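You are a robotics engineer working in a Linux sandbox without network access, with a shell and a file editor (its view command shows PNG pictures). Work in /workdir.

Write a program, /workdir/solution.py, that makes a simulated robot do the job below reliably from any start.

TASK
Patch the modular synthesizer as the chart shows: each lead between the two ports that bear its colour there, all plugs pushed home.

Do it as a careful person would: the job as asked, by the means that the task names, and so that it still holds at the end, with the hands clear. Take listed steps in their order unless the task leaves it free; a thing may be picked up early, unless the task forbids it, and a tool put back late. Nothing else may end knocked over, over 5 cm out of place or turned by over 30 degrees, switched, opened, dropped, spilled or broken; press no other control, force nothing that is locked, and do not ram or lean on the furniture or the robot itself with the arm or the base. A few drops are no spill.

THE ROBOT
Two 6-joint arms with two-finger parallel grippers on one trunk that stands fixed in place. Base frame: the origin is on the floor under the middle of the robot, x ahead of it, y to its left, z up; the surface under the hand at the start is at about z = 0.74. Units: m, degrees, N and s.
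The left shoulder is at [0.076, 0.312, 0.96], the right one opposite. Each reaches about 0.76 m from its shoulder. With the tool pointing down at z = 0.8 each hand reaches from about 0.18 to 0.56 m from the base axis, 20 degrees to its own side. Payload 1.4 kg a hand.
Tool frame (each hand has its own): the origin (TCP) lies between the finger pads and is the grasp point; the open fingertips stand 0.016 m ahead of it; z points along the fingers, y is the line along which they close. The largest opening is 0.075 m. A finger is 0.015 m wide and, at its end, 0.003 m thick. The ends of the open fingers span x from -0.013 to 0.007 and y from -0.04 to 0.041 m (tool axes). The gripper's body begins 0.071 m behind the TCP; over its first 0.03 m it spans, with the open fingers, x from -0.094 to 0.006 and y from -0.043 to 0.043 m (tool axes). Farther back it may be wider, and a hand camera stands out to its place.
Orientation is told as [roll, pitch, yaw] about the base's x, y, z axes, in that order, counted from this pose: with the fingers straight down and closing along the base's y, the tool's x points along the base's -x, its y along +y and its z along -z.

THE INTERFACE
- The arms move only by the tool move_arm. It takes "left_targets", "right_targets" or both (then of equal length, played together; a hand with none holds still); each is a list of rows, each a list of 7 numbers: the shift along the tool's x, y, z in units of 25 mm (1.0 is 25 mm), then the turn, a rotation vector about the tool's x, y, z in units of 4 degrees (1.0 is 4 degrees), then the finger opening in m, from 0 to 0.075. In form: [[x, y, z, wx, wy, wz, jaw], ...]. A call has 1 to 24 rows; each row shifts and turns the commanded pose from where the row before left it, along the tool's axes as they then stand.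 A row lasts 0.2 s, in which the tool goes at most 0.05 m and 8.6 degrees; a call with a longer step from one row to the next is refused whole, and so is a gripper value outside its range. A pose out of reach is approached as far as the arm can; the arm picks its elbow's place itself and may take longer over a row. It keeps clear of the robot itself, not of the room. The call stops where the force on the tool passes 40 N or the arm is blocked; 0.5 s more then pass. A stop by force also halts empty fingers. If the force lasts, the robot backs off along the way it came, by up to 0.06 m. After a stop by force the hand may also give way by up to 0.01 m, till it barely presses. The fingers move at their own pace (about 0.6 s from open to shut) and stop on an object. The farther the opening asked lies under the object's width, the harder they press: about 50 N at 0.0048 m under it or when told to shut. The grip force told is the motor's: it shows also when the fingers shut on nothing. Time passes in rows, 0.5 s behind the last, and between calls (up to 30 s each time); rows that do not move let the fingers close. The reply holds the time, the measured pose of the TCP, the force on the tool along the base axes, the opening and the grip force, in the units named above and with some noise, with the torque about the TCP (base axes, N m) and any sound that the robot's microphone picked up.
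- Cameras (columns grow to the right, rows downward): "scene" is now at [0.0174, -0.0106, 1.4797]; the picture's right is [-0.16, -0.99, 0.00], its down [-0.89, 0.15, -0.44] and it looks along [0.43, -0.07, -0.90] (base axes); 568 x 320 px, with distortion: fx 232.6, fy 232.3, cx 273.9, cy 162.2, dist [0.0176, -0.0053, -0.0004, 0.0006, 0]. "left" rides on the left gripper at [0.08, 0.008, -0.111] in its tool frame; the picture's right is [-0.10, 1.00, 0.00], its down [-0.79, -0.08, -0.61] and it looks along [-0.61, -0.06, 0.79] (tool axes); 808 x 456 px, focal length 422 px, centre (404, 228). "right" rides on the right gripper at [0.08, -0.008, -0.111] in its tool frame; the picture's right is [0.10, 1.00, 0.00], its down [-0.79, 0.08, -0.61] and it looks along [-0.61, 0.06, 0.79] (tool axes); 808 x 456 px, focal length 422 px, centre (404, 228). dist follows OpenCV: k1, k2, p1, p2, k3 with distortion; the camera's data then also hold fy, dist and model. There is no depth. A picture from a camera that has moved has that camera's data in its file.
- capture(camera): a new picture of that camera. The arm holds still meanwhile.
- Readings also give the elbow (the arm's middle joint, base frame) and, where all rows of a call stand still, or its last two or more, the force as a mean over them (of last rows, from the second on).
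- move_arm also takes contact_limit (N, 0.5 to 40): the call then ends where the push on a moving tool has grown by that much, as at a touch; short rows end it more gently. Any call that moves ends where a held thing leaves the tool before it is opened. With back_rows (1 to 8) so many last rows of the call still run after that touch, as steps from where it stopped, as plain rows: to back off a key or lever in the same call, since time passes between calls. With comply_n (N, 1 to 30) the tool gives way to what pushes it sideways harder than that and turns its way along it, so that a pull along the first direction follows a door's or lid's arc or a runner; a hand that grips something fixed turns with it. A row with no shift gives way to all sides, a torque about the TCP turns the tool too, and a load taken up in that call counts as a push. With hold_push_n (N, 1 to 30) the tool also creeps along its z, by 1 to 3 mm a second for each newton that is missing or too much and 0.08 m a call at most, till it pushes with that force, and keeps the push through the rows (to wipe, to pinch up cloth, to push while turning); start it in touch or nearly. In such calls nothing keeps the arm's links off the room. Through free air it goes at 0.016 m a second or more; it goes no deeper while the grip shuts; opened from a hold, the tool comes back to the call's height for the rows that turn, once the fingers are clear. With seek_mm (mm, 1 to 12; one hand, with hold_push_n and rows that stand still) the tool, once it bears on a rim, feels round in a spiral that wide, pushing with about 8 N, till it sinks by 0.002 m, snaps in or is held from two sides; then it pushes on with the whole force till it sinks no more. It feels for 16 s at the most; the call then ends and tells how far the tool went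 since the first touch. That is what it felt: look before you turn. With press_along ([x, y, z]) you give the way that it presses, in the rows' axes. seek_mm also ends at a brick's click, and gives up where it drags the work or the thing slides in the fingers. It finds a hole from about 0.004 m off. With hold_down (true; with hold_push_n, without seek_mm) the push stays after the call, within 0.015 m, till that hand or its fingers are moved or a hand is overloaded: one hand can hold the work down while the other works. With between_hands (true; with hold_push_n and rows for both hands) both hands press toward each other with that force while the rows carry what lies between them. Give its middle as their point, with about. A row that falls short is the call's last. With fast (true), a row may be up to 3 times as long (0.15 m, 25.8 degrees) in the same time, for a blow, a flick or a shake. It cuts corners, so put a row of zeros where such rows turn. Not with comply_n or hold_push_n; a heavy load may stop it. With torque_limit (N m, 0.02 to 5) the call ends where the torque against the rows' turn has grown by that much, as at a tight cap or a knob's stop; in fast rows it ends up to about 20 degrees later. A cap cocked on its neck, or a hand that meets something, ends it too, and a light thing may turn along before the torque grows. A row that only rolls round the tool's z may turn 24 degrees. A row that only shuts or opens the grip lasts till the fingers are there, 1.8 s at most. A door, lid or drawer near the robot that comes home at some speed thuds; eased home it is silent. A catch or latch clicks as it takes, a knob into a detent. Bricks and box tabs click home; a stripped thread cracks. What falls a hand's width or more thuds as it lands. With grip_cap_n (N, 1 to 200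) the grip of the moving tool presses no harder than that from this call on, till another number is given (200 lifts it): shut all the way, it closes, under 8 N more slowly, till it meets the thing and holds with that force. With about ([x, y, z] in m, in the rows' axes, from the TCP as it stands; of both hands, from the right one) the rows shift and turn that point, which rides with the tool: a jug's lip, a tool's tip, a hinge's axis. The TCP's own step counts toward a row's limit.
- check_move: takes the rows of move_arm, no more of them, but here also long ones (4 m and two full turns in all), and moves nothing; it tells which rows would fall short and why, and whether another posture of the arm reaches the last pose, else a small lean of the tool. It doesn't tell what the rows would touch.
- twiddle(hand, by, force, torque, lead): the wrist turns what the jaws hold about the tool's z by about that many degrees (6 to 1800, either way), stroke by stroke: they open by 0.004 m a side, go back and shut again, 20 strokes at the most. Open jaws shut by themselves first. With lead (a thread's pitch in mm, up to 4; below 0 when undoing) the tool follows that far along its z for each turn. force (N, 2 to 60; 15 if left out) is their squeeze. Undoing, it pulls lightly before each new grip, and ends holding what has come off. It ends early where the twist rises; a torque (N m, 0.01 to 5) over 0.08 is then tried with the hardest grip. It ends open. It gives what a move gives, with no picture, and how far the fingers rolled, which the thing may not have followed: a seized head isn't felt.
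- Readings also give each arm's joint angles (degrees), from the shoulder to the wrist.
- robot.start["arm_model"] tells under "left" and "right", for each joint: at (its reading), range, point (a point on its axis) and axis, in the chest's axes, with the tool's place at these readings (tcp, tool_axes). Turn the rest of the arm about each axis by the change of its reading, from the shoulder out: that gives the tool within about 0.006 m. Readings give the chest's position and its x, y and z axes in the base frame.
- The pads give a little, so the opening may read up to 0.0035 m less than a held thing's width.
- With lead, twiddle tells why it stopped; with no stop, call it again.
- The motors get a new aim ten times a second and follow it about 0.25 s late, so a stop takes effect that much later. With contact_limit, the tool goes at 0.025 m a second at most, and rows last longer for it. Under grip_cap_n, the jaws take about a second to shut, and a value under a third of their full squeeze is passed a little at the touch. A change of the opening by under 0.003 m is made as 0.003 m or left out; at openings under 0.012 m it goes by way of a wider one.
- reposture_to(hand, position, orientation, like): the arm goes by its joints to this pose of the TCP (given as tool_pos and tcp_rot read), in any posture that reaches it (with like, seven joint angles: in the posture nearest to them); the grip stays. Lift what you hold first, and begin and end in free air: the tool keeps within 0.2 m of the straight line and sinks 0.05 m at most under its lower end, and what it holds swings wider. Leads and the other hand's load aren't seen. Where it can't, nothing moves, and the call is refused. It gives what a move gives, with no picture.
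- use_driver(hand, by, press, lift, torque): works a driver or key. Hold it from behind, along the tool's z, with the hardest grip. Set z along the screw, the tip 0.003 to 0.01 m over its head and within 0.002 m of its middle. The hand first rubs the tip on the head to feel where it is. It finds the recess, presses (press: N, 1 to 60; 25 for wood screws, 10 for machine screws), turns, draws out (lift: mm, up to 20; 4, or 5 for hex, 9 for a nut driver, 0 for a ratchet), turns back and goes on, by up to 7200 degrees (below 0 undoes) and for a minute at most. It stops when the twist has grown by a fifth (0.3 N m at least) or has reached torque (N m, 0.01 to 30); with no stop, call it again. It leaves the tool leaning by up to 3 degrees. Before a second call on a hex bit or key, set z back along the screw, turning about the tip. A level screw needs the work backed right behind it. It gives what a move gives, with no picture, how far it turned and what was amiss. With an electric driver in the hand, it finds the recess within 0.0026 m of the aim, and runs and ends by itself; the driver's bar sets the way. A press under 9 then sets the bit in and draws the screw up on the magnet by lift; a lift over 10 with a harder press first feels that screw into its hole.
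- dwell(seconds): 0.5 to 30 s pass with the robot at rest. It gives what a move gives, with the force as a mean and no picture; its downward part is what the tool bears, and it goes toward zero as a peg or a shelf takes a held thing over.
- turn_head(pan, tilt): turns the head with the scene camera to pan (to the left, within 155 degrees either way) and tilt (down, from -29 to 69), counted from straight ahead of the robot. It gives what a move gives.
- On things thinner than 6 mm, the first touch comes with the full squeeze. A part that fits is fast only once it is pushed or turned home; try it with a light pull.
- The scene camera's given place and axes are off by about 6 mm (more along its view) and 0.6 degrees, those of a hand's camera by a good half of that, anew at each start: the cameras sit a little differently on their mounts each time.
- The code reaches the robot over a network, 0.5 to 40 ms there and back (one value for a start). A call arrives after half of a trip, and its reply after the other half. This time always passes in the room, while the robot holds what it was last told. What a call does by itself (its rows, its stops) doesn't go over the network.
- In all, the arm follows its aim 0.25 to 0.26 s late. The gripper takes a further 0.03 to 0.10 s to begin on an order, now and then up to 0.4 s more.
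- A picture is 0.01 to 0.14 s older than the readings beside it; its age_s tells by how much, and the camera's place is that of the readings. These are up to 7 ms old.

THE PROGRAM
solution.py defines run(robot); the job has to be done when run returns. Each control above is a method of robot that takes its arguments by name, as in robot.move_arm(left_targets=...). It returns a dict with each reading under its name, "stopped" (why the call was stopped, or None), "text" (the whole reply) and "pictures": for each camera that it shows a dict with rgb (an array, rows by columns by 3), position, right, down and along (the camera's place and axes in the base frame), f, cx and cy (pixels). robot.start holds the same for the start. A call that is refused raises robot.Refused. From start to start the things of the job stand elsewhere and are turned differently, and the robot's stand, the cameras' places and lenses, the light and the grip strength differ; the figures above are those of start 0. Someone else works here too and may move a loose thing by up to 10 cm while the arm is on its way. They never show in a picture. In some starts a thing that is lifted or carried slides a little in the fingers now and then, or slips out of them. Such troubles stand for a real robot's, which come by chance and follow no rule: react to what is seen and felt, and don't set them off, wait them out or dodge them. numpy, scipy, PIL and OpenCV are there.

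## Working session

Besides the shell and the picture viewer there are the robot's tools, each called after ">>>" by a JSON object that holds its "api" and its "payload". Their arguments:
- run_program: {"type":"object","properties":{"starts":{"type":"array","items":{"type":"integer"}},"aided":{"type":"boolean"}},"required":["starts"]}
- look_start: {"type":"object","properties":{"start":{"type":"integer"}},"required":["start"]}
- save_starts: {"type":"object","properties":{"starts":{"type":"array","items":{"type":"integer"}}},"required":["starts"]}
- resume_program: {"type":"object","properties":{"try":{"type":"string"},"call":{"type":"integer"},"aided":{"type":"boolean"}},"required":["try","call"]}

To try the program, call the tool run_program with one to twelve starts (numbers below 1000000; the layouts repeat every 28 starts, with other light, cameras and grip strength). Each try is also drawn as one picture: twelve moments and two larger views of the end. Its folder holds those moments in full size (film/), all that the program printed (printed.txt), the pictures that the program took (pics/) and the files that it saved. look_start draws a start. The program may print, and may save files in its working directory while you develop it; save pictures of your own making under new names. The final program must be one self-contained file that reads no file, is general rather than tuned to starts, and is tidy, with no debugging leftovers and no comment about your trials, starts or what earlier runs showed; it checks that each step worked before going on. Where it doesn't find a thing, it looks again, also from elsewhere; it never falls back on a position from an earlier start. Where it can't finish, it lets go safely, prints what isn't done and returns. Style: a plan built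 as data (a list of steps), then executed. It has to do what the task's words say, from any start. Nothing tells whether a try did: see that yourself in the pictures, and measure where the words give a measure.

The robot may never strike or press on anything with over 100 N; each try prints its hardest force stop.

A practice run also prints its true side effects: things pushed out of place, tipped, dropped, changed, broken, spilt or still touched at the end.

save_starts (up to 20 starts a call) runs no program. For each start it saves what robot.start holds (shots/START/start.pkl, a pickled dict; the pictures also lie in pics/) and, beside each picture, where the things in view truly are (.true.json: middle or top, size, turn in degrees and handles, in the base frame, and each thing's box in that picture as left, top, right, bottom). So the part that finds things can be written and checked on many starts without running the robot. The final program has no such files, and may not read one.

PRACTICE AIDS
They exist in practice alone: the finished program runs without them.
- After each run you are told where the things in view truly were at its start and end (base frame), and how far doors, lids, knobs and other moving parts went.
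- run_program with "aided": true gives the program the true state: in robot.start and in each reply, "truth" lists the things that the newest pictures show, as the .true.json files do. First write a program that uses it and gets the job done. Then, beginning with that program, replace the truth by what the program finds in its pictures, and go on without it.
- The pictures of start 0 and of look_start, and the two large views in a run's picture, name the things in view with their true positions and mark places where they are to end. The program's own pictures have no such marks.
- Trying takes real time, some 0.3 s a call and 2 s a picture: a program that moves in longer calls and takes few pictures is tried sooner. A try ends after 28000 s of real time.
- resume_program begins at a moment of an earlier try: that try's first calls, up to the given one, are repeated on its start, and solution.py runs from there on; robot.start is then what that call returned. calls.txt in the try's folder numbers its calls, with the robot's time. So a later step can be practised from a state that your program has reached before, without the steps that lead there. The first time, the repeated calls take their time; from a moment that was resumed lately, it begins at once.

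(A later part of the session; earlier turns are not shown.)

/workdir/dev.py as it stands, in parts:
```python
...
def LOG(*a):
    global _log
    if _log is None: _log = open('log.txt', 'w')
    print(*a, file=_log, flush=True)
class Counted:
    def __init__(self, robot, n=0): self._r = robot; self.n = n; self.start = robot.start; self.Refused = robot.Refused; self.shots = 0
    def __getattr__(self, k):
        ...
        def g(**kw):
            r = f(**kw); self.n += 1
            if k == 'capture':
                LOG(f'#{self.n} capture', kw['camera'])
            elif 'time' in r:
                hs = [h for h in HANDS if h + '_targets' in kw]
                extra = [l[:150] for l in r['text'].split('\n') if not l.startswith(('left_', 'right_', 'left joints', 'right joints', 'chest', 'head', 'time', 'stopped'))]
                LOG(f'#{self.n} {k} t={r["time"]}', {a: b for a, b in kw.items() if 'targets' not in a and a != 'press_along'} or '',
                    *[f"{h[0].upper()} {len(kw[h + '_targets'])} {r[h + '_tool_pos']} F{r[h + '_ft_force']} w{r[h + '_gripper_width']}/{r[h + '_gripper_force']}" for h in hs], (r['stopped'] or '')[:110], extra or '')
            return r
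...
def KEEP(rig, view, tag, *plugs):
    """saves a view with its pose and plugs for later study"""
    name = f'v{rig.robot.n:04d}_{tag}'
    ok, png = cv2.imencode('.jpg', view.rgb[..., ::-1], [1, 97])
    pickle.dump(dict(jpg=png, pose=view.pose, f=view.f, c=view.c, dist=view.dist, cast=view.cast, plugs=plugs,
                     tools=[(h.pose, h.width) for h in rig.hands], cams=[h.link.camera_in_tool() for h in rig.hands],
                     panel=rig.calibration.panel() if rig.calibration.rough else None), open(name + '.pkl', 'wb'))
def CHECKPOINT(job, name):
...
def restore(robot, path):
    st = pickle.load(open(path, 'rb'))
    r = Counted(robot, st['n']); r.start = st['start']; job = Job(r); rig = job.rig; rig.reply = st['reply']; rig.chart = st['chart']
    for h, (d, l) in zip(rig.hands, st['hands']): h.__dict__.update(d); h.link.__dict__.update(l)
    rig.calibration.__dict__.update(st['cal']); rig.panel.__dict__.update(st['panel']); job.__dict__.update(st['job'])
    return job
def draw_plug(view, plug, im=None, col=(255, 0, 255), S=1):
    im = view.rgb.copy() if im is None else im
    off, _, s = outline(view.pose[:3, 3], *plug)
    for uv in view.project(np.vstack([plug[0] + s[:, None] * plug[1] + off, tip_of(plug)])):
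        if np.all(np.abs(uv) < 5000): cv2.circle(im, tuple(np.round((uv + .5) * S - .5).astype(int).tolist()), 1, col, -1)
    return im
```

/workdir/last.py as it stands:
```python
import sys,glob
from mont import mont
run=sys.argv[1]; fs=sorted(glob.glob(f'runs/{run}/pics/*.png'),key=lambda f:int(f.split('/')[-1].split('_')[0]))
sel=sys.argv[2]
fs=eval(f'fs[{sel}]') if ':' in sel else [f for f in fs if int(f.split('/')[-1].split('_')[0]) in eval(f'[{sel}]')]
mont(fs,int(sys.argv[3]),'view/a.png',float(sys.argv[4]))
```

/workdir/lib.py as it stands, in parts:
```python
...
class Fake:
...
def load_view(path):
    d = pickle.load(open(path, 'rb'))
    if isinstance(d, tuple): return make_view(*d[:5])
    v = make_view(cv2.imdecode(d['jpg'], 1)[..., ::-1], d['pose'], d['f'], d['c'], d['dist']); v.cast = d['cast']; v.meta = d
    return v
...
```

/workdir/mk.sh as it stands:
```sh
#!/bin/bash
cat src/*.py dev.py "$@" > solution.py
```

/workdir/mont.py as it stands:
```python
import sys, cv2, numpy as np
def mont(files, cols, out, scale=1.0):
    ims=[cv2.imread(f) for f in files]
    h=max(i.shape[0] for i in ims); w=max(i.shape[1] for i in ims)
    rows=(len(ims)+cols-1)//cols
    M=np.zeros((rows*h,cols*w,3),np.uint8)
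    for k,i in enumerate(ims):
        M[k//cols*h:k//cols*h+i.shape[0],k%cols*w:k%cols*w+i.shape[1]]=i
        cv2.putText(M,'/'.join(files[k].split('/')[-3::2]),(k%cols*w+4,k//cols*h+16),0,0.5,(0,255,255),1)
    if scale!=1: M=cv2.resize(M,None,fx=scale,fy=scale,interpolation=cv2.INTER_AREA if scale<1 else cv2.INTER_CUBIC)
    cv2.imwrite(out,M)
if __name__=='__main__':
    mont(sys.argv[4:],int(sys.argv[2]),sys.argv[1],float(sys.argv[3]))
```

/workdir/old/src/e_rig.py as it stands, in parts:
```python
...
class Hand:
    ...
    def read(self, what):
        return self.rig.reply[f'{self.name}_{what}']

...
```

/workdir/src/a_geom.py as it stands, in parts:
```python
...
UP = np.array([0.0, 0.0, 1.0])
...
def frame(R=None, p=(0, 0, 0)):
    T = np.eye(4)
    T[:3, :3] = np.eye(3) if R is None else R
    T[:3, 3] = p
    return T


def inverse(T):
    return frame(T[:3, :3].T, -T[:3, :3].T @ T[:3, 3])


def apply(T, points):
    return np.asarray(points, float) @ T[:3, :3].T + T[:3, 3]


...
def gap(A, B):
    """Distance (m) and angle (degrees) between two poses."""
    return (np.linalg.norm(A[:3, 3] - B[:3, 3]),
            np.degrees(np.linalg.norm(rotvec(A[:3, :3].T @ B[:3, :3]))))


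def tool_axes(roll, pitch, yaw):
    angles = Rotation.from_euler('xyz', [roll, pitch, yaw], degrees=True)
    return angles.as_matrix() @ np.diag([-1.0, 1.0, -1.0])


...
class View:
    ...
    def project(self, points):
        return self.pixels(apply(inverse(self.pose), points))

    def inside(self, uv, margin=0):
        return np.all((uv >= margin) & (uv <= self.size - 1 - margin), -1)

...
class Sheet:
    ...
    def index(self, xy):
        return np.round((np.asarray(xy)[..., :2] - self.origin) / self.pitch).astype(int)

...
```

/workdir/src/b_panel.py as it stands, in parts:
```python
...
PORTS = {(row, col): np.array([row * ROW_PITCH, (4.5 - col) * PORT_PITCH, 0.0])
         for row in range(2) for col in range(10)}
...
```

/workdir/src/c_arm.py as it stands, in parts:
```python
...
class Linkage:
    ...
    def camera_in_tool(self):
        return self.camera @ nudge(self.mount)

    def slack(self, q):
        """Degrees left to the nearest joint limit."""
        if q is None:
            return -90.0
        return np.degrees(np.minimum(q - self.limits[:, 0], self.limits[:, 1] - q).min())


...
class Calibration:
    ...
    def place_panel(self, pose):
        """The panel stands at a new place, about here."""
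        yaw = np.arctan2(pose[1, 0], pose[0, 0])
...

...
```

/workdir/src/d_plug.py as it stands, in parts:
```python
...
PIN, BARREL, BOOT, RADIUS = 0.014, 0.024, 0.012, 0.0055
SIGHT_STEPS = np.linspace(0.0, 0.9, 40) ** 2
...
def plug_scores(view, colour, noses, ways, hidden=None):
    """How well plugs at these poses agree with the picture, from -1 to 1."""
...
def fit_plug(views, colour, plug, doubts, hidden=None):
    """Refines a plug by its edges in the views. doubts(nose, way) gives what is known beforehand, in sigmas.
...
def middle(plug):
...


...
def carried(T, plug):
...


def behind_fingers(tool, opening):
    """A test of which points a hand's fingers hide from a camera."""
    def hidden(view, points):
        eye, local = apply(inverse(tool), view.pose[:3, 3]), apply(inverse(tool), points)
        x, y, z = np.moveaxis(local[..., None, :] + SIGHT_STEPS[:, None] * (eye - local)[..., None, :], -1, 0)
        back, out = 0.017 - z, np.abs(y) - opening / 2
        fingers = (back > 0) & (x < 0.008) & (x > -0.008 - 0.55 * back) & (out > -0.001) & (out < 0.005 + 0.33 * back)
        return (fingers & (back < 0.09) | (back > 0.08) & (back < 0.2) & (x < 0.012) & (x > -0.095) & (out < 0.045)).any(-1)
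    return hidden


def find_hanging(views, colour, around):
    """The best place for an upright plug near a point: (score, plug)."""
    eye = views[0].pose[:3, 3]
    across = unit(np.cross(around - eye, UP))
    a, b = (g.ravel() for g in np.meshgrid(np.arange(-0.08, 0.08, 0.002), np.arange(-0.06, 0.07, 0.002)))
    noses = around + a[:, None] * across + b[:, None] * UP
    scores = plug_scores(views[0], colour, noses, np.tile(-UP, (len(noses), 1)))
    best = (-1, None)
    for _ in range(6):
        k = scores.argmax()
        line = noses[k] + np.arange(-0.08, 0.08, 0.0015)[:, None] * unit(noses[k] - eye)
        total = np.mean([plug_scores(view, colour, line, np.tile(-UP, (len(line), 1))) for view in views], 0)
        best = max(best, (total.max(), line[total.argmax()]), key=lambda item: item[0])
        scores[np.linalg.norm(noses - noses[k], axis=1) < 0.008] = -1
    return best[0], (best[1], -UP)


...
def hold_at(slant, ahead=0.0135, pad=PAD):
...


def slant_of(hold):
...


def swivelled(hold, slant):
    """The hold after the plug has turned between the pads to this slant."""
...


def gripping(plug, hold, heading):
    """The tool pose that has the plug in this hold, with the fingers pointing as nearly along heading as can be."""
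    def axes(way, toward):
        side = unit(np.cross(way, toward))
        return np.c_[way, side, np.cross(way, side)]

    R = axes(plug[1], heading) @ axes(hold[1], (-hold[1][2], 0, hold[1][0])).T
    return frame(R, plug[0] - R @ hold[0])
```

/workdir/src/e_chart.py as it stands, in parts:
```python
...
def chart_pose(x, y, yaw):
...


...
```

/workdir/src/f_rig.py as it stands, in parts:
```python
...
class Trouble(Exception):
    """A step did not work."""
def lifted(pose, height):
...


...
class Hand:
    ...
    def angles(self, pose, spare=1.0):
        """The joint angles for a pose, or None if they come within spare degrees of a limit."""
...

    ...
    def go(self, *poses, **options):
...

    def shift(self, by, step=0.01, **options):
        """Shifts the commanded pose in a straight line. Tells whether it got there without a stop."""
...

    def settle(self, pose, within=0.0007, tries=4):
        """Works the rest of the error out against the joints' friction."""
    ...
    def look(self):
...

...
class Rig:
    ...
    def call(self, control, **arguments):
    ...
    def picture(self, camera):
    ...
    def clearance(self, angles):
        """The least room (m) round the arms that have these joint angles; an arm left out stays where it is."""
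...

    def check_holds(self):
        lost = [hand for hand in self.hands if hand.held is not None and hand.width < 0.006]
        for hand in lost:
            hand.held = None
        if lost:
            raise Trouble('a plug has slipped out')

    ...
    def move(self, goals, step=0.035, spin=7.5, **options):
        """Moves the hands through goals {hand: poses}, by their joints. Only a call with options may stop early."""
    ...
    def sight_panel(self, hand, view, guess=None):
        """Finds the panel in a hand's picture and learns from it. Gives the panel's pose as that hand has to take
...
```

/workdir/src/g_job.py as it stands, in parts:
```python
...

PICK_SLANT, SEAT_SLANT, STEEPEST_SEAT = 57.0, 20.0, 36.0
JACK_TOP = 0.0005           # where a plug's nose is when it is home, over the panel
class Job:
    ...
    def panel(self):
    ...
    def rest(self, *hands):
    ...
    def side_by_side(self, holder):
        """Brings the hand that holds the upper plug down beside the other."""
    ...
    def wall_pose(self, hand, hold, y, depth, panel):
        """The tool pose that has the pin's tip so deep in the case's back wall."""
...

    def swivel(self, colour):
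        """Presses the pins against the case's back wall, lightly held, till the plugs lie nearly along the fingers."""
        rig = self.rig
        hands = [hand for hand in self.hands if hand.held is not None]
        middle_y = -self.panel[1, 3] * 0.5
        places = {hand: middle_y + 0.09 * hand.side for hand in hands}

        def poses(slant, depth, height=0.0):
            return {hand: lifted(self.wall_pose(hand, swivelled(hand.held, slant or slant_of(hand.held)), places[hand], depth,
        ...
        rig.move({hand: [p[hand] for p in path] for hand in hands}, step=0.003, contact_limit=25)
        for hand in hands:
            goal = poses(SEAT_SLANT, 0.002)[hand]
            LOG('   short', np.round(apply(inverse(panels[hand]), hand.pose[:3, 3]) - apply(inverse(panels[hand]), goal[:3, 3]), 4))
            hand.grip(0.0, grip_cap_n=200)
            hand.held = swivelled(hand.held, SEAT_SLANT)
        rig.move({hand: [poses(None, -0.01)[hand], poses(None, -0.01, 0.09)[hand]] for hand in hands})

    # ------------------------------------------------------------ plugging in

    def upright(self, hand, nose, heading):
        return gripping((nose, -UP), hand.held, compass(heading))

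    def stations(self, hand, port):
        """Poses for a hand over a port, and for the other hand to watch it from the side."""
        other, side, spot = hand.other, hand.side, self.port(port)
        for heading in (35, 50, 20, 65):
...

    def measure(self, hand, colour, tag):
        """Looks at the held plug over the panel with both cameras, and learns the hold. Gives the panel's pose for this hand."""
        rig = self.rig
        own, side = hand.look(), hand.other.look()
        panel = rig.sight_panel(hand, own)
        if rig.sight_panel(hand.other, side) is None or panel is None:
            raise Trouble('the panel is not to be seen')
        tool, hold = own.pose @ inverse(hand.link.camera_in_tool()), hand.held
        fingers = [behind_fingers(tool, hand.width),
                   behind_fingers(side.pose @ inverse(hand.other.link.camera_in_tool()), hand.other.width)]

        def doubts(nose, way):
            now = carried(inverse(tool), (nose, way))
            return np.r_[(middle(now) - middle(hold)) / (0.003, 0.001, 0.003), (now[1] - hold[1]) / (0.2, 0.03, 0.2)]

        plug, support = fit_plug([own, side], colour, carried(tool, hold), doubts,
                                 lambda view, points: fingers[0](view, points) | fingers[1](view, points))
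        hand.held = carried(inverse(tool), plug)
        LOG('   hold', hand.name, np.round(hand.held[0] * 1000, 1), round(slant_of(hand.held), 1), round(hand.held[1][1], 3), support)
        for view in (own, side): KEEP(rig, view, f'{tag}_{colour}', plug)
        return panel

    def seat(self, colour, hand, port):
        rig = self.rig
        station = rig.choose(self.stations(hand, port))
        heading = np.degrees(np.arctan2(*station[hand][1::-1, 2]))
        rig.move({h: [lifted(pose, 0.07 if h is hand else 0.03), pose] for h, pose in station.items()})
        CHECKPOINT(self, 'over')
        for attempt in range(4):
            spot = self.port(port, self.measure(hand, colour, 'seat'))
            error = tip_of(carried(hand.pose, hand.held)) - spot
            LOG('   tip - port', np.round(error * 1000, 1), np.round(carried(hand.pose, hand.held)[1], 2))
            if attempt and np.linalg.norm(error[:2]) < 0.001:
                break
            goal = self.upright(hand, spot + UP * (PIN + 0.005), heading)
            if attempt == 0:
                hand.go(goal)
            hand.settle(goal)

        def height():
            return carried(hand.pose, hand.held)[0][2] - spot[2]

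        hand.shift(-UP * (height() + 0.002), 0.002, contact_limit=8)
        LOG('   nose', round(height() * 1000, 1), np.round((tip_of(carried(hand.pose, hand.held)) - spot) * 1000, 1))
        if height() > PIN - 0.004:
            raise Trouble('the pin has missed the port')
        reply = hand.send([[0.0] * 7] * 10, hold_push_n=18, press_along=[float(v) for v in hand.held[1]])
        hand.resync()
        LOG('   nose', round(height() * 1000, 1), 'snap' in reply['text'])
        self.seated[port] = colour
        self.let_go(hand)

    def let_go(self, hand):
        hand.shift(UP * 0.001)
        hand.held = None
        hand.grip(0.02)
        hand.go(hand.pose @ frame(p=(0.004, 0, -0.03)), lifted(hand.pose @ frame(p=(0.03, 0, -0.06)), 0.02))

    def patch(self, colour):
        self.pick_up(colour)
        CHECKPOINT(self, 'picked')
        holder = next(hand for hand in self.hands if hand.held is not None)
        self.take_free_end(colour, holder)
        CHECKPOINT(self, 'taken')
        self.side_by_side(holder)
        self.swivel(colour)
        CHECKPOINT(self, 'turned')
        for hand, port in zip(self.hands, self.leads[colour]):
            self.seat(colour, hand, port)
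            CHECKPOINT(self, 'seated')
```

```bash
cd /workdir && cat > show.py <<'E'
import sys
from lib import *
# show.py RUN GLOB COLS W H SCALE : crops around the first plug
run,pat,cols,W,H,S=sys.argv[1],sys.argv[2],int(sys.argv[3]),int(sys.argv[4]),int(sys.argv[5]),float(sys.argv[6])
fs=sorted(sum([glob.glob(f'runs/{run}/v{p}*.pkl') for p in pat.split(',')],[]))
ims=[]
for f in fs:
    v=load_view(f); pl=v.meta['plugs']
    im=cv2.resize(v.rgb,None,fx=S,fy=S,interpolation=cv2.INTER_CUBIC if S>1 else cv2.INTER_AREA)
    if len(sys.argv)<8:
        for p in pl: draw_plug(v,p,im,S=S)
    c=v.project(middle(pl[0])) if pl else v.size/2
    w,h=int(min(W,808)*S),int(min(H,456)*S)
    x=int(np.clip(c[0]*S-w/2,0,im.shape[1]-w)); y=int(np.clip(c[1]*S-h/2,0,im.shape[0]-h))
    im=im[y:y+h,x:x+w,::-1].copy(); cv2.putText(im,f.split('/')[-1][1:-4]+' '+f.split('/')[1][-3:],(4,14),0,.5,(255,255,255),1)
    ims.append(np.pad(im,((0,2),(0,2),(0,0))))
while len(ims)%cols: ims.append(0*ims[0])
cv2.imwrite('view/a.png',np.vstack([np.hstack(ims[i:i+cols]) for i in range(0,len(ims),cols)]))
E
ls runs/029_start0/ runs/029_start0/pics; python3 last.py 029_start0 0:4 2 0.9
```

```text
runs/029_start0/:
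calls.txt
ck_108_seated.pkl
ck_56_wall.pkl
ck_63_turned.pkl
ck_64_over.pkl
ck_88_seated.pkl
ck_89_over.pkl
film
film.png
log.txt
pics
printed.txt
solution.py
v0055_wall_red.pkl
v0056_wall_red.pkl
v0066_seat_red.pkl
v0070_seat_red.pkl
v0076_seat_red.pkl
v0080_seat_red.pkl
v0091_seat_red.pkl
v0098_seat_red.pkl
v0101_seat_red.pkl
v0103_seat_red.pkl

runs/029_start0/pics:
070_left.json
070_left.png
071_right.json
071_right.png
082_left.json
082_left.png
083_right.json
083_right.png
086_left.json
086_left.png
087_right.json
087_right.png
093_left.json
093_left.png
094_right.json
094_right.png
097_left.json
097_left.png
098_right.json
098_right.png
110_right.json
110_right.png
111_left.json
111_left.png
118_right.json
118_right.png
119_left.json
119_left.png
121_right.json
121_right.png
122_left.json
122_left.png
123_right.json
123_right.png
124_left.json
124_left.png
133_scene.json
133_scene.png
```

View /workdir/view/a.png

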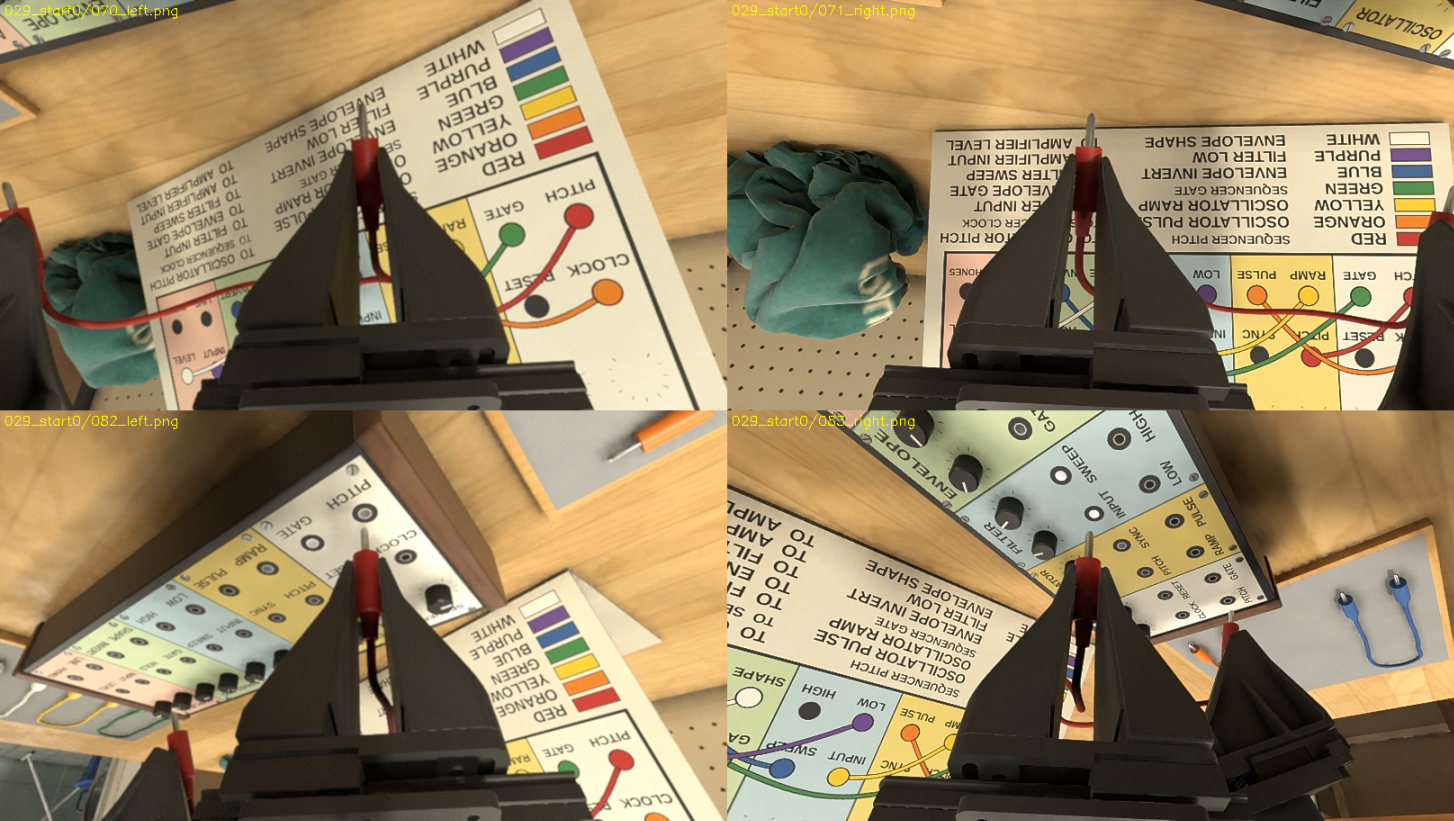

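```bash
cd /workdir && sed -i "s/    name = f'v{rig.robot.n:04d}_{tag}'/    name = f'v{rig.robot.n:04d}_{tag}'\n    while os.path.exists(name + '.pkl'): name += '+'/" dev.py && python3 show.py 029_start0 '*seat' 4 110 110 3.5
```

```text
(no output)
```

View /workdir/view/a.png

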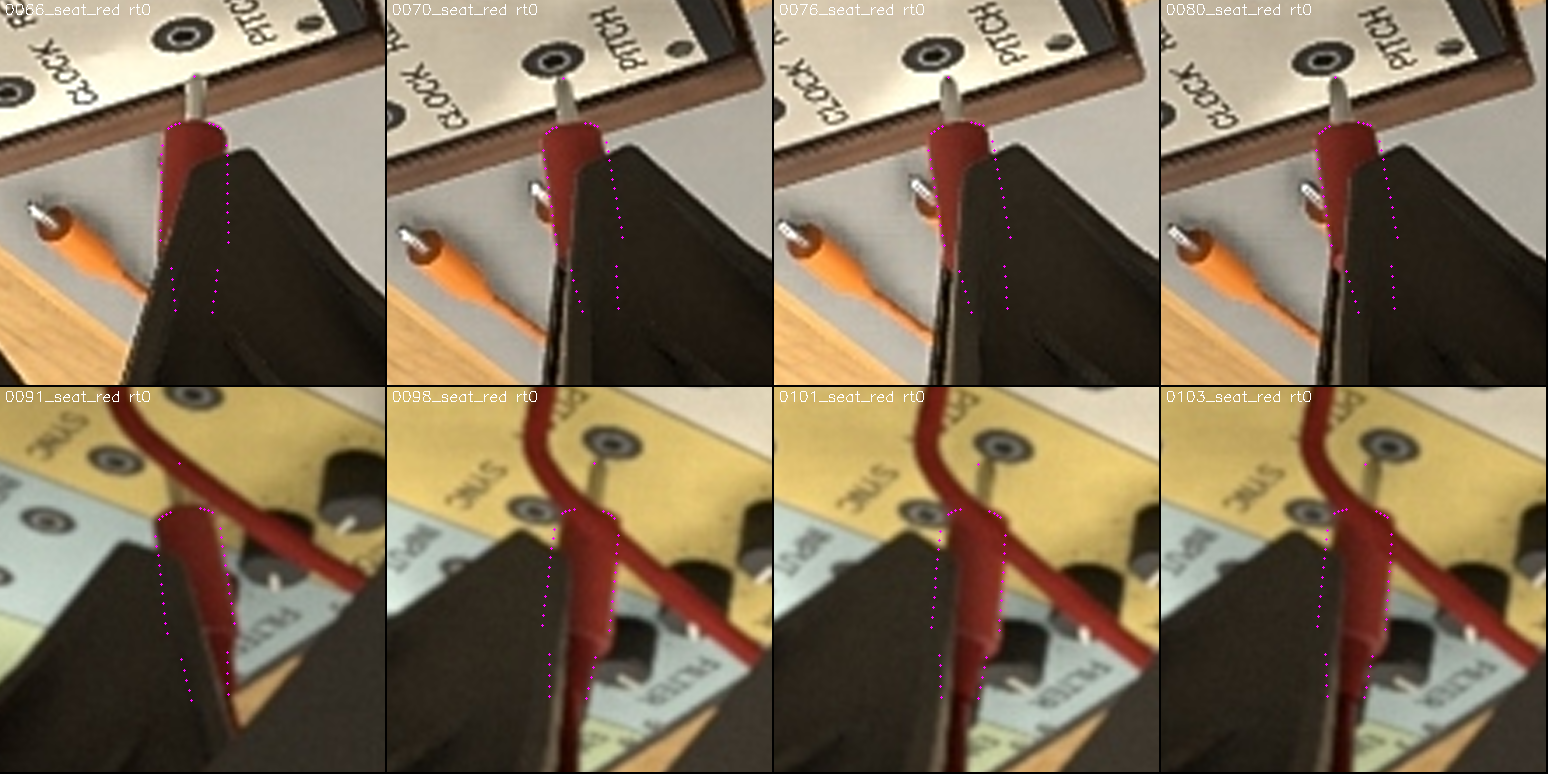

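View /workdir/runs/029_start0/pics/133_scene.png

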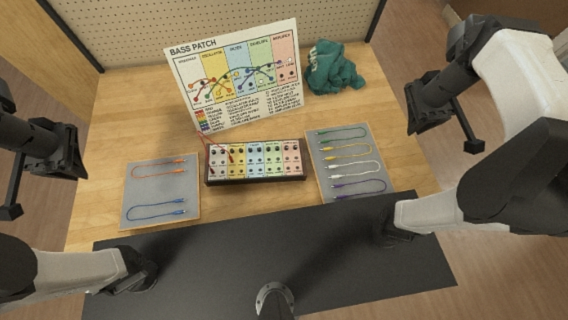

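```bash
cd /workdir && python3 - <<'E'
p='src/g_job.py'; s=open(p).read()
a=s.index("    def swivel(self, colour):"); b=s.index("    # ------------------------------------------------------------ plugging in")
s=s[:a]+'''    def facing(self, height):
        """Poses over the panel from which each hand sees the other's plug."""
        centre = apply(self.panel, (0.07, 0, height)) * (1, 0.5, 1)
        return {hand: frame(tool_axes(0, -22, -24 * hand.side), centre + (0, 0.075 * hand.side, 0)) for hand in self.hands}

    def measure(self, colour, spread, tag):
        """Looks with both hands' cameras and learns how the plugs are held, which may have changed by spread
        (m, degrees). Gives the panel's pose as each hand has to take it."""
        views = {hand: hand.look() for hand in self.hands}
        panels = {hand: self.rig.sight_panel(hand, view) for hand, view in views.items()}
        if any(panel is None for panel in panels.values()):
            raise Trouble('the panel is not to be seen')
        tools = {hand: view.pose @ inverse(hand.link.camera_in_tool()) for hand, view in views.items()}
        hidden = behind_fingers([(tools[hand], hand.width) for hand in self.hands])
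        for hand in self.hands:
            if hand.held is not None:
                hand.held, support = fit_hold(list(views.values()), colour, tools[hand], hand.held, spread, hidden)
                LOG('   hold', hand.name, np.round(hand.held[0] * 1000, 1), round(slant_of(hand.held), 1), round(hand.held[1][1], 3), support, TRUTH(self.rig, colour, hand))
        for hand in self.hands:
            for view in views.values() if hand.held is not None else (): KEEP(self.rig, view, f'{tag}_{colour}_{hand.name}', carried(tools[hand], hand.held))
        return panels

    def swivel(self, colour, panels):
        """Presses the pins against the case's back wall, lightly held, till the plugs lie nearly along the fingers."""
        rig = self.rig
        hands = [hand for hand in self.hands if hand.held is not None]
        places = {hand: -self.panel[1, 3] * 0.5 + 0.09 * hand.side for hand in hands}

        def pose(hand, done, depth, height=0.0):
            slant = slant_of(hand.held) * (1 - done) + SEAT_SLANT * done
            return lifted(self.wall_pose(hand, swivelled(hand.held, slant), places[hand], depth, panels[hand]), height)

        rig.move({hand: [pose(hand, 0, -0.012, 0.10), pose(hand, 0, -0.008, 0.02), pose(hand, 0, -0.008)] for hand in hands})
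        CHECKPOINT(self, 'wall')
        rig.squeeze(hands, 3)
        rig.move({hand: [pose(hand, done, depth) for done, depth in ((0, 0.002), (0.25, 0.008), (0.5, 0.011), (1, 0.015))]
                  for hand in hands}, step=0.003, contact_limit=25)
        for hand in hands:
            LOG('   short', np.round(apply(inverse(panels[hand]), hand.pose[:3, 3]) - apply(inverse(panels[hand]), pose(hand, 1, 0)[:3, 3]), 4))
        rig.squeeze(hands, 200)
        for hand in hands:
            hand.held = swivelled(hand.held, SEAT_SLANT)
        rig.move({hand: [pose(hand, 0, -0.01), pose(hand, 0, -0.01, 0.10)] for hand in hands})

'''+s[b:]
a=s.index("    def measure(self, hand, colour, tag):"); b=s.index("    def seat(self, colour, hand, port):")
s=s[:a]+s[b:]
s=s.replace("spot = self.port(port, self.measure(hand, colour, 'seat'))","spot = self.port(port, self.measure(colour, (0.0015, 3), 'seat')[hand])")
s=s.replace('''            if attempt and np.linalg.norm(error[:2]) < 0.001:
                break
            goal = self.upright(hand, spot + UP * (PIN + 0.005), heading)
            if attempt == 0:
                hand.go(goal)
            hand.settle(goal)
''','''            goal = self.upright(hand, spot + UP * (PIN + 0.005), heading)
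            if gap(goal, hand.pose)[1] > 1.5:
                hand.go(goal)
            hand.settle(goal, 0.001, 3)
            if np.linalg.norm(error[:2]) < 0.004:
                break
''')
s=s.replace("hand.shift(UP * 0.001)","hand.shift(UP * 0.003)")
s=s.replace("        self.swivel(colour)\n","""        self.rig.move({hand: [pose] for hand, pose in self.facing(0.11).items()})
        self.swivel(colour, self.measure(colour, (0.003, 8), 'before'))
        self.rig.move({hand: [pose] for hand, pose in self.facing(0.11).items()})
        self.measure(colour, (0.002, 14), 'after')
""")
s=s.replace("PICK_SLANT, SEAT_SLANT, STEEPEST_SEAT = 57.0, 20.0, 36.0","PICK_SLANT, SEAT_SLANT, STEEPEST_SEAT = 57.0, 18.0, 32.0")
open(p,'w').write(s)

p='src/d_plug.py'; s=open(p).read()
a=s.index("def behind_fingers("); b=s.index("def find_hanging(")
s=s[:a]+'''def behind_fingers(hands):
    """A test of which points the hands (tool pose, opening) hide from a camera."""
    def hidden_by(tool, opening, view, points):
        eye, local = apply(inverse(tool), view.pose[:3, 3]), apply(inverse(tool), points)
        x, y, z = np.moveaxis(local[..., None, :] + SIGHT_STEPS[:, None] * (eye - local)[..., None, :], -1, 0)
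        back, out = 0.017 - z, np.abs(y) - opening / 2
        finger = (back > 0) & (back < 0.09) & (x < 0.008) & (x > -0.008 - 0.55 * back) & (out > -0.001)
        body = (back > 0.08) & (back < 0.2) & (x < 0.012) & (x > -0.095) & (out < 0.045)
        return (finger & (out < 0.005 + 0.33 * back) | body).any(-1)
    return lambda view, points: np.any([hidden_by(*hand, view, points) for hand in hands], 0)


'''+s[b:]
s=s.replace('''def gripping(plug, hold, heading):''','''def fit_hold(views, colour, tool, hold, spread, hidden):
    """The hold that the views show, near an expected one; and the edge points that bear it out in each view."""
    slide, swing = spread
    steps = np.array([(a, b) for a in np.arange(-2.5, 2.6, 0.25) for b in np.arange(-2.5, 2.6, 0.5)])
    holds = [(nose + way * slide * b, way) for a, b in steps for nose, way in [swivelled(hold, slant_of(hold) + swing * a)]]
    noses, ways = (np.array(part) for part in zip(*(carried(tool, h) for h in holds)))
    scores = np.mean([plug_scores(view, colour, noses, ways, hidden) for view in views], 0)
    start = holds[(scores - 0.015 * (steps ** 2).sum(1)).argmax()]

    def doubts(nose, way):
        now = carried(inverse(tool), (nose, way))
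        return np.r_[(middle(now) - middle(hold) * (1, 0, 1)) / (slide, 0.001, slide),
                     (slant_of(now) - slant_of(hold)) / swing, now[1][1] / 0.02]

    plug, support = fit_plug(views, colour, carried(tool, start), doubts, hidden)
    return carried(inverse(tool), plug), support


def gripping(plug, hold, heading):''')
open(p,'w').write(s)

p='src/f_rig.py'; s=open(p).read()
s=s.replace('''    def check_holds(self):''','''    def squeeze(self, hands, newtons):
        self.call('move_arm', **{hand.name + '_targets': [[0.0] * 7] for hand in hands}, grip_cap_n=newtons)

    def check_holds(self):''')
open(p,'w').write(s)

p='dev.py'; s=open(p).read()
s=s.replace("""            if k == 'capture':
""","""            if k == 'capture':
                self.truth = (self.truth or [])[-40:] + list(r.get('truth') or [])
""").replace("self.shots = 0","self.truth = None")
s+='''def TRUTH(rig, colour, hand):
    c = middle(carried(hand.pose, hand.held)); w = carried(hand.pose, hand.held)[1]
    ts = [t for t in rig.robot.truth or [] if t['name'].startswith(colour + ' plug') and np.linalg.norm(np.array(t['centre']) - c) < 0.03]
    return '' if not ts else f"tilt {np.degrees(np.arccos(-w[2])):.1f} true {ts[-1].get('tilt')} d {np.round((np.array(ts[-1]['centre']) - c) * 1000, 1)}"
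'''
open(p,'w').write(s)
E
cat > x2.py <<'E'

def run(robot):
    job = self = restore(robot, '/workdir/runs/027_start0/ck_52_taken.pkl')
    colour = 'red'
    job.side_by_side(job.hands[0])
    self.rig.move({hand: [pose] for hand, pose in self.facing(0.11).items()})
    self.swivel(colour, self.measure(colour, (0.003, 8), 'before'))
    self.rig.move({hand: [pose] for hand, pose in self.facing(0.11).items()})
    self.measure(colour, (0.002, 14), 'after')
    CHECKPOINT(job, 'turned')
    for hand, port in zip(job.hands, job.leads[colour]):
        job.seat(colour, hand, port)
        CHECKPOINT(job, 'seated')
    job.rest(); job.rig.picture('scene')
E
./mk.sh x2.py
cat > t2.py <<'E'
from lib import *
job=restore(Fake(),'runs/027_start0/ck_52_taken.pkl'); rig=job.rig
for h in (0.11,):
    f=job.facing(h); a={k:k.angles(p) for k,p in f.items()}; print(rig.clearance(a),[k.link.slack(q) for k,q in a.items()])
    L,R=job.hands
    v=load_view('runs/029_start0/v0055_wall_red.pkl')
    for h in job.hands:
        v.pose=f[h]@h.link.camera_in_tool(); print(v.project(apply(f[h.other],[hold_at(20)[0],(0,0,-0.01)])), v.project(apply(job.panel,[PORTS[0,0],PORTS[0,5],PORTS[0,9],PORTS[1,0],PORTS[1,5],PORTS[1,9]])).round().tolist())
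E
python3 t2.py
```

```text
0.01661420267682194 [np.float64(53.05615875549999), np.float64(50.421490739131784)]
[[154.953 258.698]
 [109.482 319.413]] [[497.0, -282.0], [129.0, -40.0], [-37.0, 70.0], [521.0, -139.0], [199.0, 32.0], [41.0, 117.0]]
[[648.715 263.026]
 [693.354 323.249]] [[794.0, 113.0], [642.0, -56.0], [378.0, -350.0], [723.0, 148.0], [565.0, 14.0], [320.0, -194.0]]
```

```bash
cd /workdir && python3 - <<'E'
p='src/g_job.py'; s=open(p).read()
s=s.replace('''    def facing(self, height):
        """Poses over the panel from which each hand sees the other's plug."""
        centre = apply(self.panel, (0.07, 0, height)) * (1, 0.5, 1)
        return {hand: frame(tool_axes(0, -22, -24 * hand.side), centre + (0, 0.075 * hand.side, 0)) for hand in self.hands}
''','''    def facing(self):
        """Poses over the panel from which each hand sees the ports and the other's plug."""
        centre = apply(self.panel, (-0.005, 0, 0.12)) * (1, 0.6, 1)
        return {hand: frame(tool_axes(0, -12, -28 * hand.side), centre + (0, 0.085 * hand.side, 0)) for hand in self.hands}
''').replace("self.facing(0.11)","self.facing()")
open(p,'w').write(s)
E
sed -i 's/facing(0.11)/facing()/' x2.py; ./mk.sh x2.py
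cat > t2.py <<'E'
from lib import *
job=restore(Fake(),'runs/027_start0/ck_52_taken.pkl'); rig=job.rig
P=pickle.load(open('panels.pkl','rb'))
v=load_view('runs/029_start0/v0055_wall_red.pkl')
for k in range(0,28,2):
    T=P[k]; rig.calibration.place_panel(T); rig.chart=chart_pose(0.55,0,0)
    f=job.facing(); a={h:h.angles(p) for h,p in f.items()}; out=[T[:2,3],round(rig.clearance(a),3),[round(h.link.slack(q)) for h,q in a.items()]]
    hid=behind_fingers([(f[h],0.011) for h in job.hands])
    for h in job.hands:
        v.pose=f[h]@h.link.camera_in_tool(); pts=apply(job.panel,list(PORTS.values())); out+=[v.project(apply(f[h.other],hold_at(20)[0])).round(), int((v.inside(v.project(pts),12)&~hid(v,pts)).sum())]
    print(*out)
E
python3 t2.py
```

```text
[ 0.33  -0.002] 0.003 [41, 38] [140. 300.] 19 [663. 304.] 18
[ 0.343 -0.044] 0.006 [39, 39] [140. 300.] 20 [663. 304.] 18
[ 0.336 -0.054] 0.005 [39, 39] [140. 300.] 19 [663. 304.] 18
[ 0.33  -0.055] 0.004 [39, 39] [140. 300.] 20 [663. 304.] 17
[ 0.354 -0.057] 0.007 [38, 38] [140. 300.] 19 [663. 304.] 18
[ 0.354 -0.054] 0.007 [38, 38] [140. 300.] 19 [663. 304.] 18
[ 0.352 -0.049] 0.007 [38, 38] [140. 300.] 20 [663. 304.] 17
[ 0.357 -0.063] 0.008 [37, 38] [140. 300.] 19 [663. 304.] 18
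[ 0.345 -0.107] 0.008 [36, 40] [140. 300.] 20 [663. 304.] 16
[ 0.357 -0.04 ] 0.007 [38, 38] [140. 300.] 20 [663. 304.] 17
[ 0.31  -0.045] 0.001 [40, 40] [140. 300.] 19 [663. 304.] 19
[ 0.323 -0.039] 0.003 [40, 39] [140. 300.] 19 [663. 304.] 19
[ 0.361 -0.044] 0.008 [38, 38] [140. 300.] 20 [663. 304.] 17
[ 0.361 -0.042] 0.008 [38, 38] [140. 300.] 20 [663. 304.] 18
```

```bash
cd /workdir && sed -i 's/centre + (0, 0.085 \* hand.side, 0)/centre + (0, 0.093 * hand.side, 0)/' src/g_job.py && ./mk.sh x2.py
```

```text
(no output)
```

>>> {"api": "resume_program", "payload": {"try": "027_start0", "call": 52, "aided": true}}

```text
start 0: the program ran to its end; ended at 123 s after 38 calls; force stops 0; side effects: none; picture: runs/030_start0/film.png
truly, at the start (base frame, m): red patch lead middle [0.325, 0.353, 0.751]; red plug middle [0.306, 0.256, 0.754], turned 31.0 degrees; red plug middle [0.344, 0.256, 0.754], turned 89.0 degrees; orange patch lead middle [0.398, 0.353, 0.751]; orange plug middle [0.378, 0.256, 0.754], turned 38.0 degrees; orange plug middle [0.416, 0.256, 0.754], turned 161.0 degrees; yellow patch lead middle [0.36, -0.352, 0.751]; yellow plug middle [0.34, -0.256, 0.754], turned 92.0 degrees; yellow plug middle [0.378, -0.256, 0.754], turned 144.0 degrees; green patch lead middle [0.43, -0.352, 0.751]; green plug middle [0.41, -0.255, 0.754], turned 165.0 degrees; green plug middle [0.448, -0.255, 0.754], turned 21.0 degrees; blue patch lead middle [0.254, 0.353, 0.751]; blue plug middle [0.234, 0.256, 0.754], turned 37.0 degrees; blue plug middle [0.272, 0.256, 0.754], turned 50.0 degrees; purple patch lead middle [0.22, -0.353, 0.751]
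truly, at the end (base frame, m): red patch lead middle [0.399, 0.132, 0.853]; red plug middle [0.367, 0.075, 0.799], turned 122.0 degrees; red plug middle [0.337, 0.139, 0.806], turned 129.0 degrees; orange patch lead middle [0.398, 0.353, 0.751]; orange plug middle [0.378, 0.256, 0.755], turned 119.0 degrees; orange plug middle [0.416, 0.256, 0.754], turned 160.0 degrees; yellow patch lead middle [0.36, -0.352, 0.751]; yellow plug middle [0.34, -0.256, 0.754], turned 92.0 degrees; yellow plug middle [0.378, -0.256, 0.754], turned 144.0 degrees; green patch lead middle [0.43, -0.352, 0.751]; green plug middle [0.41, -0.255, 0.754], turned 165.0 degrees; green plug middle [0.448, -0.255, 0.754], turned 21.0 degrees; blue patch lead middle [0.254, 0.353, 0.751]; blue plug middle [0.234, 0.256, 0.754], turned 38.0 degrees; blue plug middle [0.272, 0.256, 0.754], turned 64.0 degrees; purple patch lead middle [0.22, -0.353, 0.751]
```

```bash
cd /workdir && cat runs/030_start0/log.txt | cut -c1-230; python3 show.py 030_start0 '*' 6 90 90 2.9
```

```text
#53 move_arm t=78.8  L 14 [0.3872, 0.083, 0.9934] F[2.5, -0.5, 1.3] w0.0096/49.8 R 14 [0.3884, -0.096, 0.9864] F[3.1, 1.7, 0.6] w0.0095/49.9  
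   arrived [[1.4, 0.5], [3.7, 0.4]]
#54 move_arm t=80.2  L 4 [0.3192, 0.0827, 0.9089] F[1.1, -1.4, 0.7] w0.0096/50.1 R 4 [0.3179, -0.091, 0.9052] F[2.2, 1.1, -0.3] w0.0095/50.0  
   arrived [[3.0, 0.9], [2.8, 0.7]]
#55 capture left
#56 capture right
   panel left 39 [0.4 0.2]
   panel right 41 [0.5 0.4]
   hold left [ 7.   0.  20.4] 56.4 -0.009 [12, 15] tilt 44.8 true 45 d [ 6.6 -1.2 -1.2]
   hold right [ 5.  -0.1 23. ] 57.1 0.003 [22, 11] tilt 45.1 true 45 d [ 4.5 -2.  -1. ]
#57 move_arm t=83.4  L 8 [0.4583, 0.0633, 0.8129] F[0.9, 0.1, 1.3] w0.0096/49.9 R 8 [0.4408, -0.1006, 0.8094] F[-0.3, -0.3, 0.5] w0.0095/50.1  
   arrived [[1.0, 0.6], [3.7, 0.1]]
CHECKPOINT wall 57
#58 move_arm t=84.7 {'grip_cap_n': 3} L 1 [0.4579, 0.064, 0.812] F[0.6, 0.0, 0.3] w0.0104/6.4 R 1 [0.4405, -0.1005, 0.8078] F[1.2, 0.8, 0.4] w0.0101/6.1  
#59 move_arm t=88.0 {'contact_limit': 25} L 14 [0.4303, 0.0677, 0.8188] F[4.9, -1.6, 0.4] w0.0107/4.6 R 14 [0.4097, -0.0975, 0.8143] F[4.4, 0.6, 0.7] w0.0101/3.1  
   short [-0.0042 -0.0006 -0.0014]
   short [-0.0048 -0.0006 -0.0003]
#60 move_arm t=89.3 {'grip_cap_n': 200} L 1 [0.4302, 0.0677, 0.8193] F[2.2, 0.8, -1.6] w0.0096/49.5 R 1 [0.4094, -0.0973, 0.8141] F[4.9, 2.0, -0.1] w0.009/50.1  
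#61 move_arm t=90.6  L 4 [0.4462, 0.0681, 0.9148] F[-0.9, -0.6, -1.9] w0.0096/49.8 R 4 [0.4281, -0.101, 0.9119] F[-1.2, 0.2, -0.8] w0.009/50.1  
   arrived [[5.4, 0.7], [4.7, 0.7]]
#62 move_arm t=92.0  L 4 [0.3189, 0.0827, 0.9092] F[1.9, -1.8, 0.2] w0.0096/50.1 R 4 [0.3172, -0.0919, 0.9056] F[2.8, 2.3, -0.2] w0.009/50.1  
   arrived [[2.9, 0.9], [3.1, 0.6]]
#63 capture left
#64 capture right
   panel left 38 [0.4 0.1]
   panel right 42 [1.  0.3]
   hold left [-3.  -0.5 27.3] 11.4 -0.003 [7, 16] tilt 0.5 true 6 d [ 8.2 -1.4 -1.2]
   hold right [-6.3 -0.2 30.7] 20.3 -0.001 [19, 5] tilt 8.4 true 8 d [ 4.4 -1.7 -1.3]
CHECKPOINT turned 64
#65 move_arm t=95.0  L 5 [0.3309, 0.1334, 0.8427] F[0.1, 0.4, 1.7] w0.0096/49.6 R 5 [0.3364, -0.0309, 0.8776] F[0.0, 0.3, 1.9] w0.009/50.1  
   arrived [[1.6, 0.6], [3.8, 0.8]]
CHECKPOINT over 65
#66 capture left
#67 capture right
   panel left 36 [1.2 0.2]
   panel right 31 [0.9 0.3]
   hold left [-2.8  0.2 27.3] 12.5 0.004 [11, 18] tilt 1.8 true 6 d [ 8.5 -3.6 -0.8]
   hold right [-6.4  0.  30.6] 20.2 0.0 [0, 4] tilt 2.4 true 3 d [ 6.6 -4.5 -0.7]
   tip - port [ 1.   0.1 12. ] [-0.02  0.03 -1.  ]
#68 move_arm t=96.8  L 1 [0.3288, 0.1344, 0.8339] F[1.6, -0.9, -0.2] w0.0096/50.3  
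   arrived [[1.8, 1.1]]
   settle [ 0.4 -0.2  1.7] 1.1
#69 move_arm t=97.5  L 1 [0.3294, 0.1346, 0.8348] F[-0.3, -0.4, -0.1] w0.0096/50.5  
   settle [-0.2 -0.4  0.8] 0.9
#70 move_arm t=99.8 {'contact_limit': 8} L 11 [0.3307, 0.1338, 0.8245] F[-1.2, 0.3, -4.1] w0.0096/49.7 stopped in row 9 (left hand): the force on the tool changed by as much as was asked; the commanded pose now li 
   nose 7.8 [ 1.5  0.  -6.2]
#71 move_arm t=102.4 {'hold_push_n': 18} L 10 [0.3302, 0.134, 0.8218] F[-1.6, 0.2, 17.6] w0.0096/49.8  
   nose 5.2 False
#72 move_arm t=103.1  L 1 [0.3305, 0.1339, 0.8221] F[-3.3, 1.6, 11.7] w0.0096/49.8  
#73 move_arm t=104.0  L 1 [0.3292, 0.1353, 0.8193] F[-2.2, 0.8, 0.5] w0.0196/0.1  
#74 move_arm t=105.2  L 3 [0.2972, 0.1597, 0.8855] F[1.9, -2.1, 0.0] w0.0196/0.1  
   arrived [[6.9, 0.3]]
CHECKPOINT seated 74
#75 move_arm t=106.9  L 6 [0.3705, 0.2207, 0.8759] F[0.3, -0.2, 2.2] w0.0196/0.1 R 6 [0.3545, 0.0651, 0.8411] F[0.0, -0.5, 0.9] w0.009/49.9  
   arrived [[4.6, 0.4], [5.2, 0.3]]
CHECKPOINT over 75
#76 capture left
#77 capture right
   panel left 28 [0.4 0.4]
   panel right 16 [1.  0.3]
   hold right [-7.3  0.1 31.9] 18.7 0.0 [16, 4] tilt 1.4 true 2 d [ 6.7 -3.9  0.6]
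   tip - port [ 3.9 -1.2 11.8] [ 0.02  0.01 -1.  ]
   settle [-2.9  1.7 -6.3] 1.5
#78 move_arm t=108.5  R 1 [0.352, 0.0666, 0.8349] F[-0.2, -0.4, 0.1] w0.009/50.2  
   settle [-0.5  0.3 -0.1] 1.5
#79 capture left
#80 capture right
   panel left 22 [0.5 0.4]
   panel right 17 [0.8 0.3]
   hold right [-5.8 -0.8 30. ] 22.5 -0.002 [19, 4] tilt 2.3 true 2 d [ 7.5 -2.8 -1.4]
   tip - port [ 0.2 -3.1  6.7] [-0.03 -0.02 -1.  ]
#81 move_arm t=110.2  R 1 [0.3531, 0.0657, 0.8299] F[3.1, 3.3, -0.9] w0.009/50.1  
   arrived [[4.6, 1.0]]
   settle [-2.5  3.   2.6] 1.0
#82 move_arm t=111.2  R 1 [0.3525, 0.0691, 0.832] F[3.4, 2.7, -1.4] w0.009/49.6  
   settle [-1.8 -0.4  0.5] 0.6
#83 move_arm t=111.9  R 1 [0.3503, 0.0694, 0.8328] F[2.9, 3.2, -1.3] w0.009/50.1  
   settle [ 0.4 -0.7 -0.3] 0.6
#84 move_arm t=114.5 {'contact_limit': 8} R 11 [0.3506, 0.0683, 0.8216] F[-2.5, -2.6, -1.9] w0.009/50.0 stopped in row 10 (right hand): the force on the tool changed by as much as was asked; the commanded pose now  
   nose 8.0 [ 0.  -0.9 -6. ]
#85 move_arm t=117.0 {'hold_push_n': 18} R 10 [0.3509, 0.0688, 0.8112] F[-2.6, -2.1, 17.8] w0.0088/49.4  ['heard: snap']
   nose -2.2 True
#86 move_arm t=117.7  R 1 [0.3512, 0.0689, 0.8117] F[-1.9, -3.6, 14.6] w0.0088/49.4  
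#87 move_arm t=118.6  R 1 [0.3505, 0.0686, 0.8059] F[-0.4, -0.9, 3.7] w0.0199/0.1  
#88 move_arm t=119.8  R 3 [0.3088, 0.0433, 0.858] F[2.1, 2.6, -0.7] w0.0199/0.0  
   arrived [[12.5, 0.6]]
CHECKPOINT seated 88
   travel 0.041 [1, 1]
#89 move_arm t=123.3  L 15 [0.2826, 0.4047, 0.9937] F[0.0, 0.1, -1.9] w0.0196/0.0 R 15 [0.2718, -0.4034, 1.003] F[-1.9, 1.3, -0.7] w0.0199/0.0  
   arrived [[6.6, 0.2], [5.4, 0.8]]
#90 capture scene
```

View /workdir/view/a.png

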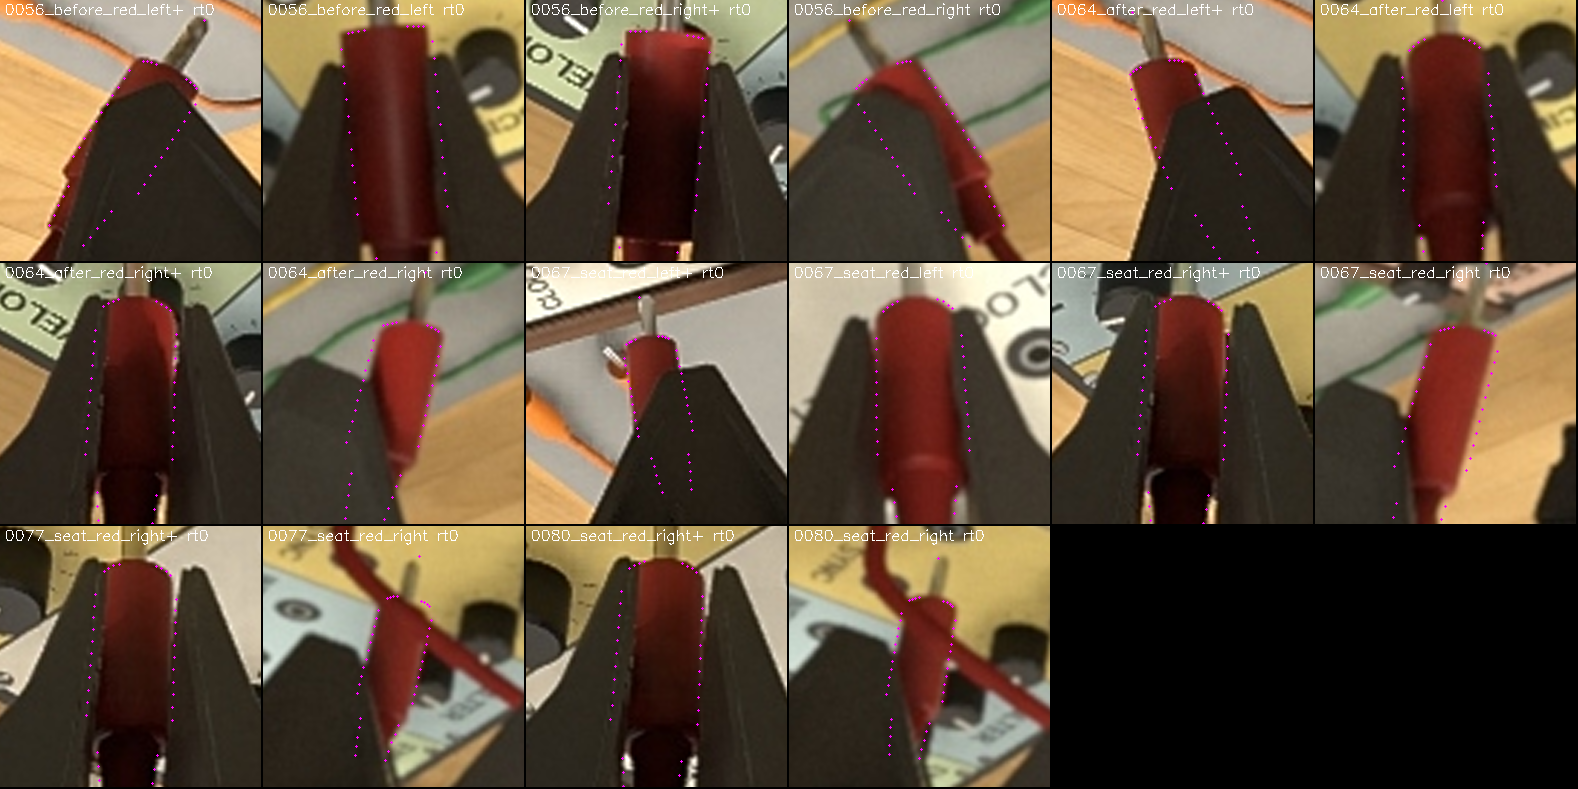

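```bash
cd /workdir && ls runs/027_start0/pics | tail -6; python3 - <<'E'
from lib import *
import json
fs=sorted(glob.glob('runs/027_start0/pics/*right.png'))[-3:]
v=load_view('runs/027_start0/v0047_hang_red.pkl')
im=draw_plug(v,v.meta['plugs'][0])[...,::-1]
ims=[cv2.imread(f) for f in fs[:2]]+[im, cv2.imread(fs[2])]
cv2.imwrite('view/a.png',np.vstack([np.hstack(ims[:2]),np.hstack(ims[2:])]))
E
```

```text
051_right.json
051_right.png
055_right.json
055_right.png
057_right.json
057_right.png
```

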